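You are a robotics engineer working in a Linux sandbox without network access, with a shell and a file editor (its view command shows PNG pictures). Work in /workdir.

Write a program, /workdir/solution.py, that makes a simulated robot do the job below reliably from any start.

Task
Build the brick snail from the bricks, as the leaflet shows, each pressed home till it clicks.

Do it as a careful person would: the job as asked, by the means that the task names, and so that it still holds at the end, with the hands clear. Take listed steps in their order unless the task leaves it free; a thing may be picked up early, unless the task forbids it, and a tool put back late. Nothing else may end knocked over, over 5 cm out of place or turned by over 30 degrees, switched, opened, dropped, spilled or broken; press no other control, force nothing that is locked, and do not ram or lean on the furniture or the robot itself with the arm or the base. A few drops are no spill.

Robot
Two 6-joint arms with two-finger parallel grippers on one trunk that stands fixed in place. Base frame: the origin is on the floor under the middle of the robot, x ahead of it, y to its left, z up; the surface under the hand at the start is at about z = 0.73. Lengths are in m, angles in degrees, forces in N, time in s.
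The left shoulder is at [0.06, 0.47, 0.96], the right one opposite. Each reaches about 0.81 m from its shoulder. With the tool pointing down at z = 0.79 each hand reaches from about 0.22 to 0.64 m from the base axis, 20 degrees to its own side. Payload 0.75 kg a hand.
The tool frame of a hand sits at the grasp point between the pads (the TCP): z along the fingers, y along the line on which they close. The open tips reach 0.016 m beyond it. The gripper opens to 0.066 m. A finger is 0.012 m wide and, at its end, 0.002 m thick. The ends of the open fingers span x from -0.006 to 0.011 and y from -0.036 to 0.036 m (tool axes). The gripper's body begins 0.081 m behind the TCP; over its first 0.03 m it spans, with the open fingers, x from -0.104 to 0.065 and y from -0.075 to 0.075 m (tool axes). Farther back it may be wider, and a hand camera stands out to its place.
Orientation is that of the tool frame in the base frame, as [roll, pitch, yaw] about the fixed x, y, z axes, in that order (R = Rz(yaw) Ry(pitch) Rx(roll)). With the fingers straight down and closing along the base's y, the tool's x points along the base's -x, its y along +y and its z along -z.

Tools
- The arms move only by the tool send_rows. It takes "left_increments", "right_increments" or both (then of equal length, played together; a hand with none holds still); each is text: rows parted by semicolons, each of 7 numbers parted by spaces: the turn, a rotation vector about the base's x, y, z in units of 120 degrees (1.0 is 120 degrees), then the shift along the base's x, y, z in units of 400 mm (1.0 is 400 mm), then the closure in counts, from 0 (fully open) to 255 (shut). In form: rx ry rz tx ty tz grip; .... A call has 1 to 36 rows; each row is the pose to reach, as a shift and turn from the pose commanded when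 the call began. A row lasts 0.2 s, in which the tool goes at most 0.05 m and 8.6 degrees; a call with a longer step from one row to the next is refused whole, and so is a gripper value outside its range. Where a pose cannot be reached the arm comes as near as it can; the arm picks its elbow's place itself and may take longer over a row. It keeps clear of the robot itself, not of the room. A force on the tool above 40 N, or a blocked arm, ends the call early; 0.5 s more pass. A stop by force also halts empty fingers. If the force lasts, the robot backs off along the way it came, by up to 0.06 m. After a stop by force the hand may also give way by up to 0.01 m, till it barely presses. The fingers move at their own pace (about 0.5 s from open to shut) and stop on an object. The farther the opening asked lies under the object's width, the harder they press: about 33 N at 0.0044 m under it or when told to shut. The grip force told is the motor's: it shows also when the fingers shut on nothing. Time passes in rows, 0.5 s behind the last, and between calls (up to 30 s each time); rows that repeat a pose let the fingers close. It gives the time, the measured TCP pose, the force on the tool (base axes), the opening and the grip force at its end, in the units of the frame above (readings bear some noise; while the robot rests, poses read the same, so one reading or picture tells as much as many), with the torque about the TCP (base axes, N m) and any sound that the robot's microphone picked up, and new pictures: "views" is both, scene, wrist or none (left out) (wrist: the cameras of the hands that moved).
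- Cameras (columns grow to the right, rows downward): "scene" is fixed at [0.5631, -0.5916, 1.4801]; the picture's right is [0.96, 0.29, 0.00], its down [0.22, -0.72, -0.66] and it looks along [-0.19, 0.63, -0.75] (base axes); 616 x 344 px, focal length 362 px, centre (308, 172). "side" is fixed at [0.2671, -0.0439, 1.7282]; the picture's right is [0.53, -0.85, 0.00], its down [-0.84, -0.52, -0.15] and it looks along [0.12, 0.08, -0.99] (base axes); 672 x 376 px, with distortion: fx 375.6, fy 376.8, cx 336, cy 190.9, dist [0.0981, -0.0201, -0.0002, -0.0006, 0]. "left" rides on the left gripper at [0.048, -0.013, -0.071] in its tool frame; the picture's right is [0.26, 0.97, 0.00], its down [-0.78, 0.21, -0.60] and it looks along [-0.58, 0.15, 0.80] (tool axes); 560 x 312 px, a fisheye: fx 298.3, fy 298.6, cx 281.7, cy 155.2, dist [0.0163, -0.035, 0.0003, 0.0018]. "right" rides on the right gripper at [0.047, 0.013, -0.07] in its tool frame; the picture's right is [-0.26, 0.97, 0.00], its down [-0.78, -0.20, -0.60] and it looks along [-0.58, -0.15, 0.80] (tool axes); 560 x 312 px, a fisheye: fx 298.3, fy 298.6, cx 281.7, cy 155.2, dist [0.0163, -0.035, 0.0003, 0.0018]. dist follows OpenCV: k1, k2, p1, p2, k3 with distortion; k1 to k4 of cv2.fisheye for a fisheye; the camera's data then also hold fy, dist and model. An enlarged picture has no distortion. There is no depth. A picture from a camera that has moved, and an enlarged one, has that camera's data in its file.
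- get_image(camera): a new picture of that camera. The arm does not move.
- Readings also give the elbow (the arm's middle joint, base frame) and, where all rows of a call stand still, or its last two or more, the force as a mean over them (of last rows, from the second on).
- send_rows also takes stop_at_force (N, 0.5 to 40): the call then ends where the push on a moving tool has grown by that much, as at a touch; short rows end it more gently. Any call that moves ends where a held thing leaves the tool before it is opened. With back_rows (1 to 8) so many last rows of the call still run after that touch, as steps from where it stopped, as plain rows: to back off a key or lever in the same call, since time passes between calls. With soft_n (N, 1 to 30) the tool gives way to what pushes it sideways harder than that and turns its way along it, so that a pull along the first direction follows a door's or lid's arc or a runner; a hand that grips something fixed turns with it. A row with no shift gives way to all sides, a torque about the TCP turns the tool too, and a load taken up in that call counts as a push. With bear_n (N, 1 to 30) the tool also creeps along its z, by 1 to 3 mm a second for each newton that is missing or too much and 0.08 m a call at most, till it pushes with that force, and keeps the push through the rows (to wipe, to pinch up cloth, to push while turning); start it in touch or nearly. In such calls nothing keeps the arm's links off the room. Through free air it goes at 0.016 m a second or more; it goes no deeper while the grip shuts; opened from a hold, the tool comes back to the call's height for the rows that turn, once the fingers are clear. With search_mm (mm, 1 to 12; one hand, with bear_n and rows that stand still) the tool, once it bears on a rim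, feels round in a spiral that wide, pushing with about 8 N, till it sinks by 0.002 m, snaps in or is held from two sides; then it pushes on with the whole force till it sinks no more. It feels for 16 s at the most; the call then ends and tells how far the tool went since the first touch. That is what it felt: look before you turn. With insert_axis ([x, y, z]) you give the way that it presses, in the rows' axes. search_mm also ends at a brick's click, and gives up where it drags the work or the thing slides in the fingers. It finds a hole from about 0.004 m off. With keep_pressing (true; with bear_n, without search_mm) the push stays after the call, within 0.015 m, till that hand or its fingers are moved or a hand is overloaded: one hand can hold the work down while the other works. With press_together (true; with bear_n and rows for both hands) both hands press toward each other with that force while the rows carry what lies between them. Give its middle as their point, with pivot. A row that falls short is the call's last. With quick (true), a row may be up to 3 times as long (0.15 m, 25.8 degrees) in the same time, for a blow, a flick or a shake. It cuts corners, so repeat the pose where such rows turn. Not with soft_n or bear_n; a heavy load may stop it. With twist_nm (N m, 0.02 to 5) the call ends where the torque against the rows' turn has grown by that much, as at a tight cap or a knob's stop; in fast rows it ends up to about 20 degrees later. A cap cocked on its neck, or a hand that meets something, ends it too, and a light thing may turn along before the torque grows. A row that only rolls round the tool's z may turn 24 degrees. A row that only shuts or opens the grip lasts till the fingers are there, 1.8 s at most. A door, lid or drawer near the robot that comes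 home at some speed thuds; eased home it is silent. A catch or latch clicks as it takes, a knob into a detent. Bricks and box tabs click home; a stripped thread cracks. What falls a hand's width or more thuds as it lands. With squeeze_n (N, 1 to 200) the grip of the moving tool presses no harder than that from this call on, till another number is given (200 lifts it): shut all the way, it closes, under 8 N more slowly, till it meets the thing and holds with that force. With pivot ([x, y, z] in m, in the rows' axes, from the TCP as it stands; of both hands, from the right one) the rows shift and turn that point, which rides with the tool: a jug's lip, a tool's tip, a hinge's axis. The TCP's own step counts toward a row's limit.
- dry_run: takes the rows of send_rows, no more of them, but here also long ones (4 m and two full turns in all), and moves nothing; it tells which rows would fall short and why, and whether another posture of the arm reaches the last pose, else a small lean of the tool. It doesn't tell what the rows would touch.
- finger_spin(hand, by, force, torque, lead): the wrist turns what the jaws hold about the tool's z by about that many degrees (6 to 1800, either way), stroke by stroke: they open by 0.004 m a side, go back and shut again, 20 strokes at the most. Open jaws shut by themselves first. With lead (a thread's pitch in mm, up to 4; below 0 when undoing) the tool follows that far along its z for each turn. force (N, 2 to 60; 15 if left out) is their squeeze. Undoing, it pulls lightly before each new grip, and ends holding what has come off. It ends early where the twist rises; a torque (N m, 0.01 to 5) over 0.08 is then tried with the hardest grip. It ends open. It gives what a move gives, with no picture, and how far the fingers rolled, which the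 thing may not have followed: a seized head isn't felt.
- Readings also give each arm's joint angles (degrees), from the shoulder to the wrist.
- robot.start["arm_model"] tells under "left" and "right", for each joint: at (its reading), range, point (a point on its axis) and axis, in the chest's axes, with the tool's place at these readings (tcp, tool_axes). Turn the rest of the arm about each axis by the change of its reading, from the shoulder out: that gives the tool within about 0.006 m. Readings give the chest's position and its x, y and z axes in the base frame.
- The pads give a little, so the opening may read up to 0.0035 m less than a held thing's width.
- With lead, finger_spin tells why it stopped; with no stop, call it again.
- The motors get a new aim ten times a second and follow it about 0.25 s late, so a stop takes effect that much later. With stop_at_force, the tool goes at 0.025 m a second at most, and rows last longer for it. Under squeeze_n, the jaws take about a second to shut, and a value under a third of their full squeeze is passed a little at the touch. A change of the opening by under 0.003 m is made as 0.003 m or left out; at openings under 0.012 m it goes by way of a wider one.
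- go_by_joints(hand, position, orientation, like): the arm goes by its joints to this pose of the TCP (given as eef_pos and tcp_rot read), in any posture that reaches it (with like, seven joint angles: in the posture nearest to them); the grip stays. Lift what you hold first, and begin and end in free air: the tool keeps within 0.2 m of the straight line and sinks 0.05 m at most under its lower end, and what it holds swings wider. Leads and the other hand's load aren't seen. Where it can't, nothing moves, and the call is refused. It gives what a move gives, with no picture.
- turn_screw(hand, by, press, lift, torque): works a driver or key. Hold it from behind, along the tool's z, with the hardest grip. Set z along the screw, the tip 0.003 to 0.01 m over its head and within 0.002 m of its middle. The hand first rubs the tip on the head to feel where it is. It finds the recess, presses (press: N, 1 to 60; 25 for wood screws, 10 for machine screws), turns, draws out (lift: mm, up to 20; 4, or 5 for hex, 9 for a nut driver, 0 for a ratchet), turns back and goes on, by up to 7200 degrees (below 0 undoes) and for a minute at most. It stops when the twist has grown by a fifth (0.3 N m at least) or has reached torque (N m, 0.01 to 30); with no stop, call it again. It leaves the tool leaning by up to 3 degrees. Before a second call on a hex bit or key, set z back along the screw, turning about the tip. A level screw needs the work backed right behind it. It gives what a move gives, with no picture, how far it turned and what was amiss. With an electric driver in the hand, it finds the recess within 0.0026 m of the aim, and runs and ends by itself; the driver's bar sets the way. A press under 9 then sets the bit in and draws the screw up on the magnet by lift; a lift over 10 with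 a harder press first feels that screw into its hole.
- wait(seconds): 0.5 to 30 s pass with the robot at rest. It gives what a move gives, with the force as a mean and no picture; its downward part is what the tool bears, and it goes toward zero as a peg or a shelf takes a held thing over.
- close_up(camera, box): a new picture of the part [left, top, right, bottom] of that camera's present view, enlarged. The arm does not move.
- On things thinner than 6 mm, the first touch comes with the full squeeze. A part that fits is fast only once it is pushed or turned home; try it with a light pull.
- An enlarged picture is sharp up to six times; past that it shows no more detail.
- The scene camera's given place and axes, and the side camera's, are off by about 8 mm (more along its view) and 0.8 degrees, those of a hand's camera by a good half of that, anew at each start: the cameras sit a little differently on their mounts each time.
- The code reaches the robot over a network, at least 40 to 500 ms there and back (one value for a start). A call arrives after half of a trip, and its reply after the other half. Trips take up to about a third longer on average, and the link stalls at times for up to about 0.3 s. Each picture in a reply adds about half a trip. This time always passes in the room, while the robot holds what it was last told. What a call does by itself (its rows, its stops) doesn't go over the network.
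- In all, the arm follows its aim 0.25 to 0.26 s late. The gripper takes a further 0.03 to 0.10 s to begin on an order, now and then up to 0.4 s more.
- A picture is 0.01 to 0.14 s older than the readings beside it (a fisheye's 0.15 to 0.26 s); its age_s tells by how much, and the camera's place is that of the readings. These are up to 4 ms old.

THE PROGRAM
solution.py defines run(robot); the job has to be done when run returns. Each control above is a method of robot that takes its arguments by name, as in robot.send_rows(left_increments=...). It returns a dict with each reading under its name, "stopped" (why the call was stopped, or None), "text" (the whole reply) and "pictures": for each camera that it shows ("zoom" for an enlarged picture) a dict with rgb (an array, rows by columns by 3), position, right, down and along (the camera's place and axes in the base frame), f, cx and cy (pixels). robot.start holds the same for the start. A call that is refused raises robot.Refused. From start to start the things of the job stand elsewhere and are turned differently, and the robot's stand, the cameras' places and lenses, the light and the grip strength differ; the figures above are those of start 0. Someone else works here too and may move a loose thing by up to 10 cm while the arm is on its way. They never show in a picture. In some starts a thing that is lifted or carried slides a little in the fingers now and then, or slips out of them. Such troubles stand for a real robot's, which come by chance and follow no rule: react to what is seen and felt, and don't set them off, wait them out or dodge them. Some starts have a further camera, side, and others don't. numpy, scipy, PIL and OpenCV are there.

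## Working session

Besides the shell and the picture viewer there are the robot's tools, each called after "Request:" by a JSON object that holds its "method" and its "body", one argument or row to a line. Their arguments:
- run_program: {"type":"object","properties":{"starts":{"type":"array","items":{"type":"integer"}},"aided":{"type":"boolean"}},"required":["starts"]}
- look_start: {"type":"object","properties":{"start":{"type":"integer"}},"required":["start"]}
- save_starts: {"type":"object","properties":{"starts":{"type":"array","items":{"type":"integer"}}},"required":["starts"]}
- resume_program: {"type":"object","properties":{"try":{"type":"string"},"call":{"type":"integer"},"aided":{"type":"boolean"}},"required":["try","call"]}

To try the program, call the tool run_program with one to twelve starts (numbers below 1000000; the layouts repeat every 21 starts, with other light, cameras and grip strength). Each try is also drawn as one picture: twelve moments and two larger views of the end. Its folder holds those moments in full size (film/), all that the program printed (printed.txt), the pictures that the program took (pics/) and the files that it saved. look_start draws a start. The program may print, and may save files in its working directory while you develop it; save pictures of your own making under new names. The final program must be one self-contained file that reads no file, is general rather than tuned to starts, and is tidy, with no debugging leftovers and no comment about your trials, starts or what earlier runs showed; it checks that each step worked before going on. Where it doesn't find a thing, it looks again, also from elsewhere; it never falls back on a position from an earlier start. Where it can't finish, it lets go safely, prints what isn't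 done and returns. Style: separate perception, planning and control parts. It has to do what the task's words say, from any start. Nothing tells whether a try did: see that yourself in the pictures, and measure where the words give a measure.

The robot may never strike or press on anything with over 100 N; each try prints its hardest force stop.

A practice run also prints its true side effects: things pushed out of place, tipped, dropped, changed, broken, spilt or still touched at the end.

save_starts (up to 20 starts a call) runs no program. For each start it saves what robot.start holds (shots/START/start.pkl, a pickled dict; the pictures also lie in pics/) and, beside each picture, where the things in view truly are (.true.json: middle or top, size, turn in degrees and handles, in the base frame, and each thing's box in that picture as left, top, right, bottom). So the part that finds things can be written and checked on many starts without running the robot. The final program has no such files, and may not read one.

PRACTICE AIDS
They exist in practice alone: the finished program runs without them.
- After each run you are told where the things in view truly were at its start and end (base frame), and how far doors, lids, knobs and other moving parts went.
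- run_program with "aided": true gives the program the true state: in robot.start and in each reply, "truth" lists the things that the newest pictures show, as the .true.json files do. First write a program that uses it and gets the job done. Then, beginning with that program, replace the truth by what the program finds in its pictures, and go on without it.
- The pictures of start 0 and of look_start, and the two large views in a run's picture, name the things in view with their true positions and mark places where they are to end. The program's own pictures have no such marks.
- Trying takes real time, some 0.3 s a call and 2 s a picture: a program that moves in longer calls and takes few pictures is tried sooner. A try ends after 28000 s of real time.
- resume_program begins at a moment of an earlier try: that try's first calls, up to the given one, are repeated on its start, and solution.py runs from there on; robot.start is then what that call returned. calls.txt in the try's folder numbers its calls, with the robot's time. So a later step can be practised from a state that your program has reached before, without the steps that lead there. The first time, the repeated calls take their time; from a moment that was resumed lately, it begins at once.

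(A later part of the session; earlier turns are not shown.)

```bash
cd /workdir; cat src/d_hand_eye.py src/e_finding.py src/f_kinematics.py
```

```text
# ======================================================================================
# Perception: the hand in its own camera.
# ======================================================================================

FINGER_TIP = 16 * MM
FINGER_WEDGE = MM * np.array([(5.2, 0, 16), (-5.2, 0, 16), (-24.8, 5.3, -40), (-24.8, 26.1, -40), (16.2, 26.1, -40)])
FINGER_KNUCKLE = MM * np.array([(13.9 + 11.6 * np.cos(a), y, -52.2 + 11.6 * np.sin(a))
                                for a in np.arange(12) * np.pi / 6 for y in (4.4, 23.6)])
FINGER_ROOT = MM * box_corners((-25, 3, -58), (10, 27, -40))


def on_fingers(points, opening):
    """Points of one finger, placed on both, in the tool's frame."""
    return [(points + (0, opening / 2, 0)) * (1, side, 1) for side in (1, -1)]


def block_fingers(view, mount, opening):
    for part in (FINGER_WEDGE, FINGER_KNUCKLE, FINGER_ROOT):
        for corners in on_fingers(part, opening):
            view.block(apply(inverse(mount), corners), grow=3)


def finger_outline(view, mount, opening):
    """Points on the outline of the finger ends (camera frame) and the outward normals in the picture."""
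    points, normals = [], []
    for corners in on_fingers(FINGER_WEDGE, opening):
        corners = apply(inverse(mount), corners)
        pixels = view.project(corners)
        ring = ConvexHull(pixels).vertices
        for i, j in zip(ring, np.roll(ring, -1)):
            if min(i, j) < 2:
                i, j = sorted((i, j))
                normal = unit(pixels[j] - pixels[i])[::-1] * (1, -1)
                normal *= np.sign(normal @ (pixels[i] - pixels.mean(0)))
                for share in np.linspace(0.1, 0.9, 10) if j < 2 else np.linspace(0.02, 0.4, 20):
                    points.append(corners[i] + share * (corners[j] - corners[i]))
                    normals.append(normal)
    return np.array(points), np.array(normals)


def fit_mount(views, mount, opening):
    """The camera's true place on the hand, from the outline of the dark fingers, and how well the worse one fits.

    Of views from several places the brightest pixels are taken, so that dark things behind drop out.
    """
    view = views[0]
    grey = np.max([other.rgb.mean(2) for other in views], axis=0).astype(np.float32)
    grey /= np.median(grey[:len(grey) // 2])
    for step, blur in ((2.5 * MM, 3.5), (0.6 * MM, 1.5), (0.15 * MM, 0.8)):
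        points, normals = finger_outline(view, mount, opening)
        offsets = np.array(list(itertools.product(range(-9, 10), repeat=3))) * step
        pixels = view.project(points - offsets[:, None])
        gx, gy = (lookup(slope, pixels) for slope in gradients(grey, blur))
        rise = gx * normals[:, 0] + gy * normals[:, 1] - np.abs(gy * normals[:, 0] - gx * normals[:, 1])
        scores = rise / (np.abs(rise) + 0.1 / blur)
        best = scores.mean(1).argmax()
        mount = mount @ shift(*offsets[best])
    return mount, min(half.mean() for half in np.array_split(scores[best], 2))


def between_the_pads(seen, kind):
    """The pose in the tool's frame that a part takes when the pads shut on it."""
    if kind is PLATE:
        return seen
    if kind is ROUND:
        across = unit(np.array([0, 1, 0]) - seen[1, 2] * seen[:3, 2])
    else:
        across = max((sign * axis for axis in seen[:3, :3].T for sign in (1, -1)), key=lambda axis: axis[1])
    middle = apply(seen, UP * kind.height / 2)
    return shift(middle[0], 0, middle[2]) @ pose(turn(np.cross(across, (0, 1, 0)))) @ shift(*-middle) @ seen


def fit_held(view, kind, mount, held, expected):
    """Fits a brick in the fingers. If it has slid, other places along the pads are tried."""
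    def attempt(guess):
        start = inverse(mount) @ guess
        prior = start, spread(start, 3 * MM, 3 * MM, 3 * DEG, 3 * DEG)
        return refine(view, kind.alone, refine(view, kind.alone, start, 2.5 * MM, prior).pose, 0.7 * MM, prior)

    best = attempt(held)
    if best.score < max(expected, 0.5):
        slides = itertools.product((-6, -3, 0, 3, 6), (-3, 0, 3, 6), (-20, -10, 0, 10, 20))
        others = [attempt(pose(turn((0, tilt * DEG, 0)), (x * MM, 0, z * MM)) @ held) for x, z, tilt in slides]
        better = [fit for fit in others if fit.score > best.score + 0.04]
        best = max([best] + better, key=lambda fit: (fit.score - 0.3) * fit.count)
    return best


def offset_from(target, brick, kind):
    """How far the worst stud of a brick is off to the side of its target, and how high the brick stands."""
    relative = inverse(target) @ brick
    return np.linalg.norm((apply(relative, kind.sockets) - kind.sockets)[:, :2], axis=1).max(), relative[2, 3]


def hangs_on(view, model, brick, target, screens):
    """Whether the plate has come up with a brick that was lifted off `target`; poses in the camera's frame."""
    tilts = [(0, 0, 0), (4, 0, 0), (-4, 0, 0), (0, 4, 0), (0, -4, 0)]
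    guesses = [brick @ pose(turn(np.array(tilt) * DEG), -3 * MM * UP) @ inverse(target) for tilt in tilts]
    fit = max((refine(view, model, guess, 3 * MM, screens=screens) for guess in guesses), key=lambda fit: fit.score)
    log('    hang? %.2f' % fit.score, fmt(difference(inverse(fit.pose) @ brick, target))) #D
    return fit.score > 0.5 and norm(difference(brick, fit.pose @ target)[:3]) < 6 * MM


def misfit(view, model, plate, place):
    """How far a built brick stands above its place, with the plate at this pose in the camera's frame."""
    screens = [(kind, plate @ at) for kind, at in model if at is not place.pose]
    fits = []
    for rise in np.arange(0, 4.6, 1.5) * MM:
        guess = plate @ raised(place.pose, rise)
        prior = guess, spread(guess, 0.4 * MM, 2 * MM, 1.5 * DEG, 0.5 * DEG)
        fits.append(refine(view, place.kind.alone, guess, 0.8 * MM, prior, screens))
    fit = max(fits, key=lambda fit: fit.score)
    log('    misfit', place, '%.2f n%d' % (fit.score, fit.count), fmt(difference(inverse(plate) @ fit.pose, place.pose))) #D
    return apply(inverse(plate @ place.pose) @ fit.pose, place.kind.sockets)[:, 2].max() if fit.score > 0.5 else np.inf


# ======================================================================================
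# Perception: finding the plate, the bricks and the free table in a view from above.
# ======================================================================================

AREA_NEAR, AREA_FAR, AREA_SIDE = 0.14, 0.80, 0.53
GRAIN = 0.8 * MM
GLARE = 0.5
STUD_LEVEL = TABLE + BRICK_HEIGHT + STUD_HEIGHT

TINTS = dict(white=(0, 0, 0), black=(0, 0, 0), yellow=(0.54, 0.26, -0.8), red=(0.81, -0.35, -0.47), blue=(-0.65, -0.1, 0.75))

Sighting = namedtuple("Sighting", "kind pose tint score")
Census = namedtuple("Census", "plate loose ground")


def zoom_boxes(view):
    """Parts of a fixed camera's picture that cover the work area finely enough when enlarged."""
    grid = np.array(list(itertools.product(np.linspace(AREA_NEAR + 0.02, AREA_FAR - 0.02, 40),
                                           np.linspace(0.03 - AREA_SIDE, AREA_SIDE - 0.03, 60), [TABLE])))
    grid = grid[view.shows(view.pixels(grid), 0)]
    pixels, scales = view.pixels(grid), view.focal / np.linalg.norm(grid - view.frame[:3, 3], axis=1)
    boxes = []
    while len(pixels):
        first = pixels[:, 1].argmin()
        size, margin = np.minimum(view.size * GRAIN * scales[first], view.size), 15 * MM * scales[first]
        band = pixels[:, 1] < pixels[first, 1] + size[1] - 2 * margin
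        low = np.clip(np.array([pixels[band, 0].min(), pixels[first, 1]]) - margin, 0, view.size - size)
        high = low + size
        done = ((pixels >= np.where(low > 0, low + margin - 1, -1))
                & (pixels <= np.where(high < view.size - 0.5, high - margin, np.inf))).all(1)
        boxes.append([round(value) for value in (*low, *high)])
        pixels, scales = pixels[~done], scales[~done]
    return boxes


def from_above(views):
    """Joins views from one place into the picture that a camera there would take looking straight down."""
    eye = views[0].frame[:3, 3]
    size = round(2 * AREA_SIDE / GRAIN), round((AREA_FAR - AREA_NEAR) / GRAIN)
    top = View(dict(rgb=np.zeros((*size[::-1], 3)), position=eye, right=(0, -1, 0), down=(-1, 0, 0), along=-UP,
                    f=(eye[2] - TABLE) / GRAIN, cx=(AREA_SIDE - eye[1]) / GRAIN, cy=(AREA_FAR - eye[0]) / GRAIN), GLARE)
    total = np.zeros((*size[::-1], 4), np.float32)
    for view in views:
        inside = np.pad(view.blocked[1:-1, 1:-1] == 0, 1).astype(np.uint8)
        weight = np.minimum(cv2.distanceTransform(inside, cv2.DIST_L2, 3), 25)[..., None]
        layers = np.concatenate([view.rgb * weight, weight], -1)
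        total += cv2.warpPerspective(layers, np.linalg.inv(top.rays()) @ view.rays(), size)
    top.rgb = (total[..., :3] / np.maximum(total[..., 3:], 1e-3)).clip(0, 255).astype(np.uint8)
    top.blocked = cv2.dilate((total[..., 3] < 1).astype(np.uint8), np.ones((5, 5)))
    return top


def stud_spots(top):
    """Places in a view from above that look like a stud, the clearest first."""
    scale = top.focal / (top.frame[2, 3] - STUD_LEVEL)
    gx, gy = (slope.mean(2) for slope in top.slopes)
    response = np.zeros_like(gx)
    for angle in np.arange(16) * np.pi / 8:
        cos, sin = np.float32([np.cos(angle), np.sin(angle)])
        across, sideways = gx * cos + gy * sin, np.abs(gy * cos - gx * sin)
        for radius, sign in ((STUD_INNER, 1), (STUD_OUTER, -1)):
            clean = np.maximum(np.maximum(sign * across, -GLARE * sign * across) - 0.7 * sideways - 0.004, 0)
            back = np.float32([[1, 0, -radius * scale * cos], [0, 1, -radius * scale * sin]])
            response += cv2.warpAffine(clean / (clean + 0.03), back, tuple(top.size)) / 32
    rows, columns = np.nonzero((response == cv2.dilate(response, np.ones((15, 15)))) & (response > 0.27) & (top.blocked == 0))
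    order = np.argsort(-response[rows, columns])
    return top.ground(np.c_[columns, rows][order], STUD_LEVEL)


def fit_level(view, bodies, guess, slack):
    """Refines the pose of a group that lies level on the table; the guess is in the base frame."""
    seen = inverse(view.frame) @ guess
    prior = seen, spread(seen, 10 * MM, 8 * MM, 1 * DEG, 8 * DEG)
    return refine(view, bodies, refine(view, bodies, seen, slack, prior).pose, 1 * MM, prior)


def on_the_table(view, frame):
    """The pose on the table that looks most like this pose in the camera's frame."""
    found = view.frame @ frame
    return flat_pose(*view.ground(view.project(frame[:3, 3]), TABLE), yaw_of(found))


def mostly_seen(view, kind, frame):
    return view.shows(view.project(apply(frame, kind.point))).mean() > 0.7


def best_turn(search, kind, step):
    yaws = np.arange(0, kind.symmetry, step) if kind.symmetry else [0]
    return max((search.best(kind.alone, flat_pose(*search.spot[:2], TABLE, yaw)) for yaw in yaws), key=lambda found: found[0])


def find_plate(top, spots, model):
    """Looks for the plate, with what is built on it, where studs are crowded. Returns its fit or None."""
    best = -np.inf, None
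    for _ in range(3):
        close = np.linalg.norm(spots[:, None] - spots, axis=2) < 70 * MM
        if len(spots) == 0 or close.sum(1).max() < 12:
            break
        crowd = close[close.sum(1).argmax()]
        middle = np.r_[spots[crowd, :2].mean(0), TABLE + PLATE_HEIGHT + 2 * MM]
        _, guess = best_turn(Search(top, middle, 70 * MM, 0.13, 1.2 * MM), PLATE, 1.5 * DEG)
        seen = fit_level(top, PLATE.alone, guess, 3 * MM).pose
        for twin in PLATE.twins():
            fit = fit_level(top, model, top.frame @ count_studs(top, model, seen @ twin, guess), 1 * MM)
            weight = evidence(top, model, fit.pose)
            log('    plate? %.2f %.0f' % (fit.score, weight), (top.frame @ fit.pose)[:3, 3]) #D
            if fit.score > 0.36 and mostly_seen(top, PLATE, fit.pose) and weight > best[0]:
                best = weight, fit
        if best[1] is not None:
            break
        spots = spots[~crowd]
    return best[1]


def tint_of(view, kind, frame):
    """The hue of a brick at this pose in the camera's frame: a vector, of unit length unless the brick is pale."""
    inner = (kind.corners - kind.corners.mean(0)) * 0.85 + kind.corners.mean(0)
    mask = np.zeros_like(view.blocked)
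    cv2.fillConvexPoly(mask, cv2.convexHull(view.project(apply(frame, inner)).astype(np.int32)), 1)
    tints = view.log[mask > 0] - view.log[mask > 0].mean(1, keepdims=True)
    vivid = np.linalg.norm(tints, axis=1)
    tint = np.median(tints[vivid >= np.median(vivid)], axis=0)
    return tint / max(norm(tint), 0.6)


def find_brick(top, spot):
    """Tries every kind of brick round a spot. Returns the kind that fits best and its fit."""
    search = Search(top, spot - 2 * MM * UP, 27 * MM, 62 * MM, GRAIN)
    fits = [(kind, fit_level(top, kind.alone, best_turn(search, kind, 2.4 * MM / kind.half[0])[1], 2.5 * MM))
            for kind in (ROUND, TWO, SLOPE, THREE, FOUR)]
    return max(fits, key=lambda option: (option[1].score - 0.38) * option[1].count)


def find_parts(top, model):
    """Sightings of the plate and of the upright bricks. What is found is left out of the further search."""
    spots, found, unseen = stud_spots(top), [], top.blocked.copy()

    def note(kind, fit, bodies):
        found.append(Sighting(kind, on_the_table(top, fit.pose), tint_of(top, kind, fit.pose), fit.score))
        for shape, place in bodies:
            top.block(apply(fit.pose @ place, np.r_[shape.corners, shape.studs]), grow=2)

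    fit = find_plate(top, spots, model)
    if fit:
        note(PLATE, fit, model)
    for spot in spots[top.shows(top.pixels(spots))][:160]:
        for _ in range(2):
            if not top.shows(top.pixels(spot)):
                break
            kind, fit = find_brick(top, spot)
            find_parts.all.append((spot, kind, fit)) #D
            if fit.score < 0.53 or fit.stud_score < 0.4 or not mostly_seen(top, kind, fit.pose):
                break
            note(kind, fit, kind.alone)
    top.blocked = unseen
    return found
find_parts.all = [] #D


def merged(known, fresh):
    """Adds what only a further view shows, shifted by as much as the two views differ on the things round it."""
    gaps = np.array([[apart(a.pose, b.pose) + (a.kind is not b.kind or norm(a.tint - b.tint) > 0.6)
                      for b in fresh] for a in known]).reshape(len(known), len(fresh))
    pairs = [(known[i], fresh[j]) for i, j in zip(*linear_sum_assignment(np.minimum(gaps, 0.06))) if gaps[i, j] < 0.06]
    result = list(known)
    for sighting in fresh:
        if any(sighting is b for _, b in pairs):
            continue
        if pairs:
            weights = [1 / (apart(b.pose, sighting.pose) ** 2 + 0.05 ** 2) ** 2 for _, b in pairs]
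            offset = np.average([a.pose[:3, 3] - b.pose[:3, 3] for a, b in pairs], axis=0, weights=weights)
            sighting = sighting._replace(pose=shift(*offset) @ sighting.pose)
        rivals = [other for other in result if apart(other.pose, sighting.pose) < other.kind.half[1] + sighting.kind.half[1] - 6 * MM]
        if all(other.kind.half[0] < sighting.kind.half[0] for other in rivals):
            result = [other for other in result if not any(other is rival for rival in rivals)] + [sighting]
    return result


def among(frame, others):
    return any(apart(frame, other) < 20 * MM for other in others)


def allot(sightings, places, doubted):
    """Pairs sightings with the places that still need a brick. Those at doubted poses are the last choice."""
    def cost(sighting, place):
        if sighting.kind is not place.kind:
            return 9
        return norm(sighting.tint - TINTS[place.colour]) - sighting.score + 0.4 * among(sighting.pose, doubted)

    costs = np.array([[cost(sighting, place) for place in places] for sighting in sightings]).reshape(len(sightings), len(places))
    return [Piece(places[j].colour, places[j].kind, sightings[i].pose)
            for i, j in zip(*linear_sum_assignment(np.minimum(costs, 0.3))) if costs[i, j] < 0.3]


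class Ground:
    """A map of where the table is bare but for the parts. `blocks` are the dark boxes that stand on it."""

    CELL = 5 * GRAIN
    TALL = 78 * MM

    def __init__(self, top, sightings, earlier=None):
        ticks = np.arange(AREA_NEAR, AREA_FAR, self.CELL), np.arange(-AREA_SIDE, AREA_SIDE, self.CELL)
        self.grid = np.stack(np.broadcast_arrays(ticks[0][:, None], ticks[1], TABLE), -1)
        pixels = top.pixels(self.grid)
        slope = np.sqrt(sum((part ** 2).mean(2) for part in gradients(top.log, 1.5)))
        smooth = (lookup(cv2.dilate(slope, np.ones((5, 5))), pixels) < 0.024) & top.shows(pixels)
        labels = cv2.connectedComponents(self._grown(smooth, -8 * MM).astype(np.uint8), connectivity=4)[1]
        bare, parts = np.zeros_like(smooth), np.zeros_like(smooth)
        for sighting in sightings:
            gaps = level_gaps(self.grid, column_of(sighting.kind, sighting.pose))
            votes = np.bincount(labels[gaps < 40 * MM], minlength=2)[1:]
            bare |= (labels == votes.argmax() + 1) & (votes.max() > 0)
            parts |= gaps < 22 * MM
        grey = cv2.GaussianBlur(top.log.mean(2), (0, 0), 2)
        dark = (grey < np.median(lookup(grey, pixels)[bare | parts]) - 0.45).astype(np.uint8) & (top.blocked == 0)
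        strays = np.unique(labels[~self._hull(parts) | (lookup(dark, pixels) > 0)])
        bare = self._grown(self._grown(bare | (labels > 0) & ~np.isin(labels, strays), 14 * MM), -6 * MM)
        table = self._hull(bare)
        self.extent = self._grown(self._hull(parts), 60 * MM) | (earlier.extent if earlier else False)
        free = (bare | parts & table) & self.extent
        self._room = self._depth(free) - self._depth(~free)
        self.blocks = self._blocks(top, (lookup(dark, pixels) > 0) & table & ~bare & ~parts) or (earlier.blocks if earlier else [])

    def _blocks(self, top, dark):
        """A box stands where both its foot and its top fall within a dark outline."""
        count, labels = cv2.connectedComponents(self._grown(self._grown(dark, -10 * MM), 10 * MM).astype(np.uint8))
        tops = top.ground(top.pixels(self.grid + self.TALL * UP), TABLE)
        blocks = []
        for outline in (self._hull(labels == label) for label in range(1, count)):
            foot = self.grid[outline & self._read(outline, tops)]
            middle, size, angle = cv2.minAreaRect(foot[:, :2].astype(np.float32))
            if min(size) > 40 * MM:
                blocks.append(Column(flat_pose(*middle, 0, angle * DEG), np.array(size) / 2 + 10 * MM, TABLE + self.TALL + 4 * MM))
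        return blocks

    def _depth(self, mask):
        """For each cell of a region: how far it is from the nearest cell outside."""
        return np.minimum(cv2.distanceTransform(mask.astype(np.uint8), cv2.DIST_L2, 5), 250) * self.CELL

    def _grown(self, mask, by):
        return self._depth(~mask) <= by if by > 0 else self._depth(mask) > -by

    @staticmethod
    def _hull(mask):
        hull = np.zeros(mask.shape, np.uint8)
        if mask.any():
            cv2.fillConvexPoly(hull, cv2.convexHull(cv2.findNonZero(mask.astype(np.uint8))), 1)
        return hull > 0

    def _read(self, field, points):
        cells = np.rint((points[..., :2] - self.grid[0, 0, :2]) / self.CELL).astype(int).clip(0, np.array(field.shape) - 1)
        return field[cells[..., 0], cells[..., 1]]

    def room(self, points):
        """How far inside the bare table these points lie."""
        return self._read(self._room, points)

    def gap(self, points):
        """How far these points are from the nearest block."""
        return np.min([np.ones(points.shape[:-1])] + [level_gaps(points, block) for block in self.blocks], axis=0)

    def spots(self, radius):
        spots = self.grid[::4, ::4].reshape(-1, 3)
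        return spots[self.room(spots) > radius]


def survey(tops, model, places, doubted, ground):
    """Takes in views from above, one after the other, until the plate and a brick for each place are found."""
    sightings, views = [], []
    for top in tops:
        fresh = find_parts(top, model)
        views.append((len(fresh), top))
        sightings = merged(sightings, fresh)
        plate = max((seen for seen in sightings if seen.kind is PLATE), key=lambda seen: seen.score, default=None)
        loose = allot(sightings, places, doubted)
        log('  SURVEY', len(fresh), len(sightings), len(loose), 'of', len(places), bool(plate), ['%.2f' % seen.score for seen in fresh]); draw_top(top, fresh) #D
        if plate and len(loose) == len(places) and not any(among(piece.pose, doubted) for piece in loose):
            break
    return plate and Census(plate.pose, loose, Ground(max(views, key=lambda view: view[0])[1], sightings, ground))


# ======================================================================================
# Planning: the arm's kinematics.
# ======================================================================================

class Chain:
    """One arm: waist, shoulder, elbow and a wrist of three axes that meet in a point.

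    `bias` is what has to be added to the joints' readings to give their true angles, as far as known.
    """

    def __init__(self, model, chest):
        used = [k for k, axis in enumerate(model["axis"]) if norm(axis) > 0.5]
        self.used, self.bias = used, np.zeros(6)
        self.limits = np.array(model["range"])[used] * DEG
        points = apply(chest, np.array(model["point"])[used])
        self.shoulder = points[1]
        self.hand = np.sign(model["axis"][0][2])
        self.upper = norm(points[2] - points[1])
        self.fore = norm(points[4] - points[2])
        self.tool = norm(apply(chest, model["tcp"]) - points[4])
        upper = points[2] - points[1]
        self.crook = np.arctan2(norm(upper[:2]), upper[2]) - model["at"][1] * DEG

    def links(self, q):
        """The elbow's place, the wrist's place and the tool's pose."""
        plane = turn(UP * self.hand * q[0])
        elbow = self.shoulder + self.upper * plane @ (np.sin(q[1] + self.crook), 0, np.cos(q[1] + self.crook))
        fore = plane @ turn((0, q[1] + q[2], 0))
        wrist = elbow + self.fore * fore[:, 2]
        axes = fore @ turn(UP * self.hand * q[3]) @ turn((0, q[4], 0)) @ turn(UP * self.hand * q[5])
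        return elbow, wrist, pose(axes, wrist + self.tool * axes[:, 2])

    def forward(self, q):
        return self.links(q)[2]

    def stretch(self, frame):
        """How far the wrist is from the shoulder when the tool is at `frame`."""
        return norm(frame[:3, 3] - self.tool * frame[:3, 2] - self.shoulder)

    def solve(self, frame, near=None):
        """The joint angles for a tool pose, elbow up. Out of reach, the arm is stretched toward it.

        The last joint is not sent the long way round from `near` for a pose just past its end.
        """
        reach = frame[:3, 3] - self.tool * frame[:3, 2] - self.shoulder
        span = norm(reach)
        bearing = np.arctan2(reach[1], reach[0])
        inner, bend = np.arccos(np.clip([
            (self.upper ** 2 + span ** 2 - self.fore ** 2) / (2 * self.upper * span),
            (span ** 2 - self.upper ** 2 - self.fore ** 2) / (2 * self.upper * self.fore)], -1, 1))
        lean = np.arctan2(norm(reach[:2]), reach[2]) - inner
        rest = (turn(UP * bearing) @ turn((0, lean + bend, 0))).T @ frame[:3, :3]
        q = np.array([self.hand * bearing, lean - self.crook, bend + self.crook,
                      self.hand * np.arctan2(rest[1, 2], rest[0, 2]), np.arccos(np.clip(rest[2, 2], -1, 1)),
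                      self.hand * np.arctan2(rest[2, 1], -rest[2, 0])])
        if near is not None and abs(wrap(q[5] - near[5])) < 25 * DEG:
            q[5] = near[5] + wrap(q[5] - near[5])
        return q

    def steps(self, start, end):
        """Joint angles from `start` to `end`, kept inside their limits, each no more than a row from the last."""
        end = np.clip(end, self.limits[:, 0] + DEG, self.limits[:, 1] - DEG)
        step = difference(self.forward(end), self.forward(start))
        if norm(step[:3]) < 0.048 and norm(step[3:]) < 8.3 * DEG and np.abs(end - start).max() < 20 * DEG:
            return [end]
        middle = (start + end) / 2
        return self.steps(start, middle) + self.steps(middle, end)

    def jacobian(self, q):
        here = self.forward(q)
        return np.array([difference(self.forward(q + 1e-4 * step), here) / 1e-4 for step in np.eye(6)]).T
```

```bash
cd /workdir; cat src/g_plans.py
```

```text
# ======================================================================================
# Planning: grasps, free spots and the plate's place.
# ======================================================================================

DOWN = pose(turn((0, np.pi, 0)))
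GRIP_DEPTH = 11.5 * MM
STUD_SPAN = PITCH + 2 * STUD_OUTER
FULL_OPENING = 66 * MM
PICK_REACH, SEAT_REACH = 0.59, 0.56
BODY_FRONT = 0.255
AMPLE, SCANT = 7 * MM, 1.5 * MM
RISKY = 4.5
JOINT_MARGINS = np.array([14, 1.5, 8, 14, 14, 14]) * DEG

Column = namedtuple("Column", "pose half top")
Grasp = namedtuple("Grasp", "cost tool opening")
Relay = namedtuple("Relay", "chain grasp target")
Drag = namedtuple("Drag", "chain tool move")


def column_of(kind, frame):
    """The upright box that a part takes up."""
    corners = apply(frame, np.r_[kind.corners, kind.studs])
    across = unit(max(frame[:2, :3].T, key=norm))
    footprint = flat_pose(0, 0, 0, np.arctan2(across[1], across[0]))
    inside = apply(inverse(footprint), corners)
    low, high = inside.min(0), inside.max(0)
    return Column(footprint @ shift(*(low + high)[:2] / 2), (high - low)[:2] / 2, high[2])


def level_gaps(points, column):
    outside = np.abs(apply(inverse(column.pose), points)[..., :2]) - column.half
    return np.linalg.norm(np.maximum(outside, 0), axis=-1) + np.minimum(outside.max(-1), 0)


def clearance(points, columns):
    """How near the points come to the columns. Height above a column counts as room."""
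    return min([np.maximum(level_gaps(points, c), 2 * (points[..., 2] - c.top)).min() for c in columns], default=1.0)


def hand_points(opening):
    """Points on the fingers, their rail, the camera and the housing opposite it, in the tool's frame."""
    finger = [(share * (6 + 0.34 * min(h, 56)), side * (2.5 + 0.43 * min(h, 56)), 16 - h)
              for h in (0, 4, 8, 12, 18, 26, 36, 46, 56, 66, 76, 86) for share in (-1, -0.5, 0, 0.5, 1) for side in (0, 1)]
    rail = [(x, y, z) for x, z in ((-38, -99), (-28, -81), (-7, -81), (14, -81), (28, -99)) for y in range(-75, 76, 15)]
    camera = [(x, y, z) for x, z in ((30, -80), (45, -69), (55, -69), (65, -78)) for y in (-24, -8, 8, 24)]
    housing = [(x, y, z) for x, z in ((-60, -114), (-82, -104), (-104, -96), (-114, -114)) for y in (-22, 0, 22)]
    return np.concatenate([*on_fingers(MM * np.array(finger), opening), MM * np.array(rail + camera + housing)])


class Layout:
    """What is known of the things on the table.

    `doubted` are poses where a brick was looked for in vain, `foiled` are tool poses where a grasp went wrong.
    """

    def __init__(self):
        self.ground = self.plate = None
        self.loose, self.built = [], []
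        self.doubted, self.foiled = [], []

    def take_in(self, census):
        """Notes where things are now. The ends of a bare plate keep their names."""
        plate = census.plate
        if self.plate and not self.built:
            plate = max((plate @ twin for twin in PLATE.twins()), key=lambda twin: twin[:3, 0] @ self.plate.pose[:3, 0])
        self.plate, self.loose, self.ground = Piece("green", PLATE, plate), census.loose, census.ground

    def model(self):
        return PLATE.alone + [(brick.kind, brick.pose) for brick in self.built]

    def missing(self):
        return [place for place in LEAFLET if place not in self.built]

    def failures(self, tool):
        return sum(apart(tool, other) < 20 * MM and norm(difference(tool, other)[3:]) < 12 * DEG for other in self.foiled)

    def without(self, piece):
        other = copy.copy(self)
        other.loose = [loose for loose in self.loose if loose is not piece]
        return other

    def columns(self, but=(), near=None, within=0.2):
        parts = [(piece.kind, piece.pose) for piece in self.loose + [self.plate] if piece not in but]
        parts += [(brick.kind, self.plate.pose @ brick.pose) for brick in self.built]
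        return self.ground.blocks + [column_of(kind, at) for kind, at in parts if near is None or apart(at, near) < within + kind.half[0]]


def strain(chain, tool):
    """The cost of a low tool pose near the end of the arm's reach or near the robot's body; infinite past them."""
    q = chain.solve(tool) - chain.bias
    spare = np.minimum(q - chain.limits[:, 0], chain.limits[:, 1] - q)
    stretch = chain.stretch(tool)
    if stretch > PICK_REACH or (spare < JOINT_MARGINS).any() or q[4] < 16 * DEG:
        return np.inf
    told = chain.forward(q)
    jutting = 60 * MM * max(told[0, 0], 0) ** 2 * np.clip(4 * told[0, 2], 0, 1)
    ahead = apply(told, -0.1 * UP)[0] - BODY_FRONT + 16 * MM * told[0, 0] ** 2 - jutting
    excesses = (stretch - 0.55) / 0.04, (8 * DEG - spare[1]) / (4 * DEG), (20 * MM - ahead) / (12 * MM)
    return sum(max(excess, 0) ** 2 for excess in excesses) + abs(q[5]) / 8 if ahead > 0 else np.inf


def within_reach(chain, tool):
    return strain(chain, tool) < np.inf


def holds(kind, for_building):
    """Ways to take an upright part: (cost, the tool's pose in the part's frame, width between the pads)."""
    if kind is PLATE:
        places = [(i * PITCH, j * PITCH) for i in range(-5, 6) for j in (-2, 0, 2)]
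        for (x, y), quarter, lean in itertools.product(places, range(4), (0, -15, 15, -25, 25)):
            tips = flat_pose(x, y, PLATE_HEIGHT + 1 * MM, quarter * np.pi / 2) @ pose(turn((0, lean * DEG, 0)))
            yield 8 * np.hypot(x, y) + abs(lean) / 15, tips @ shift(z=FINGER_TIP) @ DOWN, STUD_SPAN
        return
    crosswise = kind is TWO or (kind is THREE and not for_building)
    yaws = range(0, 360, 15 if kind is ROUND else 90 if crosswise else 180)
    leans = [(0, 0)] if for_building else itertools.product(range(-40, 41, 5), (0, -10, 10))
    for yaw, (lean, sideways) in itertools.product(yaws, leans):
        length, width = kind.half if yaw % 180 == 0 else kind.half[::-1]
        spare = min(max(length - 16 * MM, 0), 6 * MM if for_building else np.inf)
        for along in {0, -spare, spare}:
            depth = GRIP_DEPTH if for_building else 10 * MM if sideways else 8 * MM + abs(lean) * 0.08 * MM
            tips = shift(-3 * MM if kind is SLOPE else 0) @ flat_pose(0, 0, depth, yaw * DEG) @ shift(along)
            tool = tips @ pose(turn((0, lean * DEG, 0)) @ turn((sideways * DEG, 0, 0))) @ shift(z=FINGER_TIP) @ DOWN
            cost = (lean / 25) ** 2 + abs(sideways) / 4 + 40 * abs(along)
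            yield cost, tool, 2 * width + abs(sideways) * 0.2 * MM


def cramp(room):
    """The cost of passing things with no more room than this."""
    return (max(AMPLE - room, 0) / (3 * MM)) ** 2 if room >= SCANT else np.inf


def rate_hold(chain, layout, tool, width, columns, margins=(8 * MM, 5 * MM, 3 * MM)):
    """The cost of bringing the open hand to this pose, and the best opening for it."""
    effort = strain(chain, tool) + max(unit((chain.shoulder - tool[:3, 3])[:2]) @ tool[:2, 2], 0)
    if effort == np.inf:
        return np.inf, 0.0
    safety, opening = -1.0, 0.0
    for margin in margins:
        trial = min(width + 2 * margin, FULL_OPENING)
        points = apply(tool, hand_points(trial))
        room = min(clearance(points, columns), (trial - width) / 2, 3 * (points[:, 2].min() - TABLE - 3 * MM))
        safety, opening = max((safety, opening), (room, trial))
        if room >= margin - 1e-6:
            break
    return effort + cramp(safety) + 3 * layout.failures(tool), opening


def grasps(chain, layout, piece, for_building=False):
    """All ways in which this arm can take a piece, the best first."""
    columns = layout.columns([piece], piece.pose)
    margins = (2.4 * MM,) if piece.kind is PLATE else (8 * MM, 5 * MM, 3 * MM)
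    found = []
    for cost, hold, width in sorted(holds(piece.kind, for_building), key=lambda option: option[0]):
        if found and cost > found[0].cost + 2 and piece.kind is not PLATE:
            break
        extra, opening = rate_hold(chain, layout, piece.pose @ hold, width, columns, margins)
        if extra < np.inf:
            found = sorted(found + [Grasp(cost + extra, hold, opening)], key=lambda grasp: grasp.cost)
    return found


def seatings(chain, layout, place, hold):
    """The poses, in the plate's frame, in which a brick so held can be set on its place, with costs, the best first."""
    found = []
    for twin in place.kind.twins(24):
        target = place.pose @ twin
        closing = (target @ hold)[:3, 1]
        across_the_wall = abs(closing[0 if place.kind is ROUND else 1]) > 0.99
        effort = strain(chain, layout.plate.pose @ target @ hold) if across_the_wall else np.inf
        if effort < np.inf:
            found.append((effort + 100 * apart(target @ hold, shift(*footing(place))), target))
    return sorted(found, key=lambda option: option[0])


def building_grasp(chain, layout, piece, place):
    """The best grasp with which the piece can go straight to its place, if there is a good one."""
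    options = [grasp._replace(cost=grasp.cost + cost) for grasp in grasps(chain, layout, piece, for_building=True)
               for cost, _ in seatings(chain, layout, place, grasp.tool)]
    return min(options, key=lambda grasp: grasp.cost, default=None)


def free_spots(chain, builder, layout, piece, keep_off=()):
    """Spots where the building arm can take a brick up again, the best first, with their costs.

    The building arm itself keeps the patch that both arms reach free, as far as it can.
    """
    spots = layout.ground.spots(18 * MM + norm(piece.kind.half))
    span = np.linalg.norm(spots[:, :2] - builder.shoulder[:2], axis=1)
    room = np.min([level_gaps(spots, column) for column in layout.columns([piece]) + list(keep_off)], axis=0)
    room -= norm(piece.kind.half)
    costs = (np.maximum(30 * MM - room, 0) / (10 * MM)) ** 2 + (np.maximum(span - 0.53, 0) / 0.03) ** 2
    costs += 4 * np.linalg.norm(spots[:, :2] - piece.pose[:2, 3], axis=1)
    if chain is builder:
        costs += 0.7 * (np.linalg.norm(spots[:, :2] - builder.shoulder[:2] * (1, -1), axis=1) < PICK_REACH + 0.04)
    good = np.flatnonzero((room > 8 * MM) & (span < PICK_REACH - 0.02) & (span > 0.25) & (layout.ground.gap(spots) > 75 * MM))
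    return [(costs[k], spots[k]) for k in good[np.argsort(costs[good])]]


def best_put_down(chain, builder, layout, piece, hold, opening, keep_off=()):
    """Where this arm best sets down a brick that it holds so: (cost, the brick's pose or None)."""
    best = np.inf, None
    for cost, spot in free_spots(chain, builder, layout, piece, keep_off):
        if cost > best[0]:
            break
        if norm((spot - chain.shoulder)[:2]) > PICK_REACH + chain.tool * norm(hold[:2, 2]) + 0.02:
            continue
        columns = layout.columns([piece], shift(*spot))
        for yaw in range(0, 360, 20):
            target = flat_pose(*spot, yaw * DEG)
            extra, _ = rate_hold(chain, layout, target @ hold, opening - 10 * MM, columns, (5 * MM,))
            if cost + extra < best[0]:
                again = holds(piece.kind, for_building=True)
                extra += min(c + rate_hold(builder, layout, target @ h, w, columns)[0] for c, h, w in again)
                best = min(best, (cost + extra, target), key=lambda option: option[0])
    return best


def plan_relay(chains, builder, layout, piece, keep_off=()):
    """How a brick is best carried to a free spot, or None."""
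    best = np.inf, None
    for chain in chains:
        tried = set()
        for grasp in grasps(chain, layout, piece):
            lean = round(norm(grasp.tool[:2, 2]), 1)
            if grasp.cost < min(best[0], RISKY) and lean not in tried:
                tried.add(lean)
                cost, target = best_put_down(chain, builder, layout, piece, grasp.tool, grasp.opening, keep_off)
                best = min(best, (grasp.cost + cost, Relay(chain, grasp, target)), key=lambda option: option[0])
    return best[1]


def plan_making_way(chains, builder, layout, piece, keep_off=()):
    """Another brick that keeps this one from being relayed and can be moved, and where that one must not go."""
    for other in sorted(layout.without(piece).loose, key=lambda other: apart(other.pose, piece.pose)):
        relay = plan_relay(chains, builder, layout.without(other), piece, keep_off)
        if relay:
            needed = [Column(at, piece.kind.half + 15 * MM, TABLE) for at in (piece.pose, relay.target)] + list(keep_off)
            if plan_relay(chains, builder, layout, other, needed):
                return other, needed
    return None


def touches(chain, layout, piece):
    """Poses, in a brick's frame, in which the shut fingers rest between its studs, with costs, the best first."""
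    studs, found = piece.kind.studs, []
    columns = layout.columns([piece], piece.pose)
    gaps = [studs.mean(0)] if len(studs) <= 4 else [studs[k:k + 4].mean(0) for k in range(0, len(studs) - 2, 2)]
    outward = np.arctan2(*(piece.pose[:3, 3] - chain.shoulder)[1::-1])
    ways = [np.pi, *(outward + np.arange(-40, 41, 10) * DEG)]
    for gap, way, lean in itertools.product(gaps, ways, np.arange(0, 41, 5) * DEG):
        tips = flat_pose(*gap[:2], piece.kind.height, way - yaw_of(piece.pose)) @ pose(turn((0, -lean, 0)))
        tips = tips @ shift(5 * MM * np.sin(lean))
        tool = raised(tips, 3 * MM * np.sin(lean)) @ shift(z=FINGER_TIP) @ DOWN
        for hold in (tool @ flat_pose(0, 0, 0, roll) for roll in np.arange(4) * np.pi / 2):
            at = piece.pose @ hold
            cost = (lean / (25 * DEG)) ** 2 + abs(at[2, 1]) + strain(chain, at) + 3 * layout.failures(at)
            if cost < np.inf:
                found.append((cost + cramp(clearance(apply(at, hand_points(0)), columns)), hold))
    return sorted((option for option in found if option[0] < np.inf), key=lambda option: option[0])


def plan_drag(chains, layout, piece):
    """How a brick that cannot be gripped where it lies is best drawn over the table by the finger ends, or None."""
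    columns, others = layout.columns([piece], piece.pose), layout.without(piece)
    outline = apply(piece.pose, piece.kind.point[~piece.kind.on_stud][::4]) * (1, 1, 0)
    cramped = min(clearance(outline, columns), 12 * MM) - 0.1 * MM
    options = {chain: touches(chain, layout, piece)[:6] for chain in chains}
    best = np.inf, None
    for length, angle in itertools.product(np.arange(30, 120, 20) * MM, np.arange(0, 360, 20) * DEG):
        move = length * np.array([np.cos(angle), np.sin(angle), 0])
        steps = np.linspace(0, move, 8)[:, None]
        if min(clearance(outline + steps, columns), layout.ground.room(outline + move).min()) < cramped:
            continue
        moved = Piece(piece.colour, piece.kind, shift(*move) @ piece.pose)
        drags = [(cost + 10 * length + cramp(clearance(apply(piece.pose @ tool, hand_points(0)) + steps[1:], columns)),
                  Drag(chain, tool, move))
                 for chain in chains for cost, tool in options[chain] if within_reach(chain, moved.pose @ tool)]
        cost, drag = min(drags, key=lambda option: option[0], default=(np.inf, None))
        if cost < best[0]:
            then = min((grasp.cost for chain in chains for grasp in grasps(chain, others, moved)[:1]), default=np.inf)
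            best = min(best, (cost + then if then < RISKY else np.inf, drag), key=lambda option: option[0])
    return best[1]


def seat_margins(chain, plate, places, moves=np.zeros((1, 3))):
    """For each move of the plate from this pose: by how much all these places are then well within reach."""
    seats = np.array([(plate @ place.pose)[:3, 3] for place in places]) + moves[:, None]
    wrists = seats + UP * (GRIP_DEPTH + FINGER_TIP + 10 * MM + chain.tool)
    return np.minimum(SEAT_REACH - np.linalg.norm(wrists - chain.shoulder, axis=2), seats[..., 0] - BODY_FRONT - 30 * MM).min(1)


def sweep(start, goal):
    """Columns over the ground that the plate covers on its way."""
    step = difference(goal, start)
    return [Column(nudged(start, share * step), PLATE.half, TABLE + PLATE_HEIGHT) for share in np.linspace(0, 1, 6)]


def in_the_way(layout, goal):
    path = sweep(layout.plate.pose, goal)
    outlines = [apply(piece.pose, piece.kind.corners) for piece in layout.loose]
    return [piece for piece, corners in zip(layout.loose, outlines)
            if min(level_gaps(corners, column).min() for column in path) < 12 * MM]


def plan_site(chains, layout):
    """The arm that builds, and the plate's pose now and for building; a bare plate has no front or back."""
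    options = []
    ticks = np.arange(-14, 15) * 15 * MM
    moves = np.array(list(itertools.product(ticks, ticks, [0])))
    outline = PLATE.point[~PLATE.on_stud][::8]
    for chain, twin in itertools.product(chains, [np.eye(4)] if layout.built else PLATE.twins()):
        start = layout.plate.pose @ twin
        out_of_reach = sum(apart(piece.pose, shift(*chain.shoulder)) > PICK_REACH - 0.02 for piece in layout.loose)
        if seat_margins(chain, start, layout.missing()) > 0:
            options.append((0.3 * out_of_reach, chain, start, start))
        for yaw in np.arange(-60, 61, 15) * DEG:
            turned = nudged(start, np.r_[0, 0, 0, UP * yaw])
            margins = seat_margins(chain, turned, layout.missing(), moves)
            on_table = layout.ground.room(apply(turned, outline) + moves[:, None]).min(1) > 12 * MM
            for move in moves[on_table & (margins > 12 * MM) & (margins < 60 * MM)]:
                options.append((0.3 * out_of_reach + 1 + 12 * norm(move) + abs(yaw), chain, start, shift(*move) @ turned))
    best = np.inf, None
    for cost, chain, start, goal in sorted(options, key=lambda option: option[0]):
        if cost > best[0]:
            break
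        if goal is not start:
            cost += len(in_the_way(layout, goal @ inverse(start) @ layout.plate.pose))
            if layout.ground.gap(apply(goal, outline)).min() < 45 * MM:
                continue
        best = min(best, (cost, (chain, start, goal)), key=lambda option: option[0])
    return best[1]


def passing_height(chain, layout, start, goal, points):
    """The height at which the TCP takes these points of the hand and its load clear over all on the way."""
    postures = np.linspace(chain.solve(start), chain.solve(goal), 13)
    relative = np.concatenate([points @ chain.forward(q)[:3, :3].T for q in postures])
    radius = np.linalg.norm(relative[:, :2], axis=1)
    path = np.linspace(start[:3, 3], goal[:3, 3], 40)
    height = TABLE + BRICK_HEIGHT + STUD_HEIGHT - relative[:, 2].min()
    for column in layout.columns():
        near = radius > level_gaps(path, column).min() - 20 * MM
        if near.any():
            height = max(height, column.top - relative[near, 2].min())
    return height + 14 * MM


def open_side(layout, place):
    """The direction, in the plate's frame, that leads away from a place's neighbours in its layer."""
    offsets = [place.pose[:3, 3] - brick.pose[:3, 3] for brick in layout.built]
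    beside = [offset for offset in offsets if abs(offset[2]) < 1 * MM]
    return unit(min(beside, key=norm)) if beside else np.array([1.0, 0, 0])


def pressing_spot(place):
    """Where the finger ends best press on a brick's studs, in the plate's frame."""
    studs = apply(place.pose, place.kind.studs.mean(0))
    return studs if place.kind is SLOPE else np.r_[footing(place)[:2], studs[2]]


def topmost(layout):
    """The built bricks that can be pressed hard from above, the latest first."""
    def covers(upper, lower):
        return (upper.pose[2, 3] > lower.pose[2, 3]
                and level_gaps(pressing_spot(lower), column_of(upper.kind, upper.pose)) < PITCH - 1 * MM)

    return [brick for brick in reversed(layout.built)
            if brick.kind is not ROUND and not any(covers(other, brick) for other in layout.built)]
```

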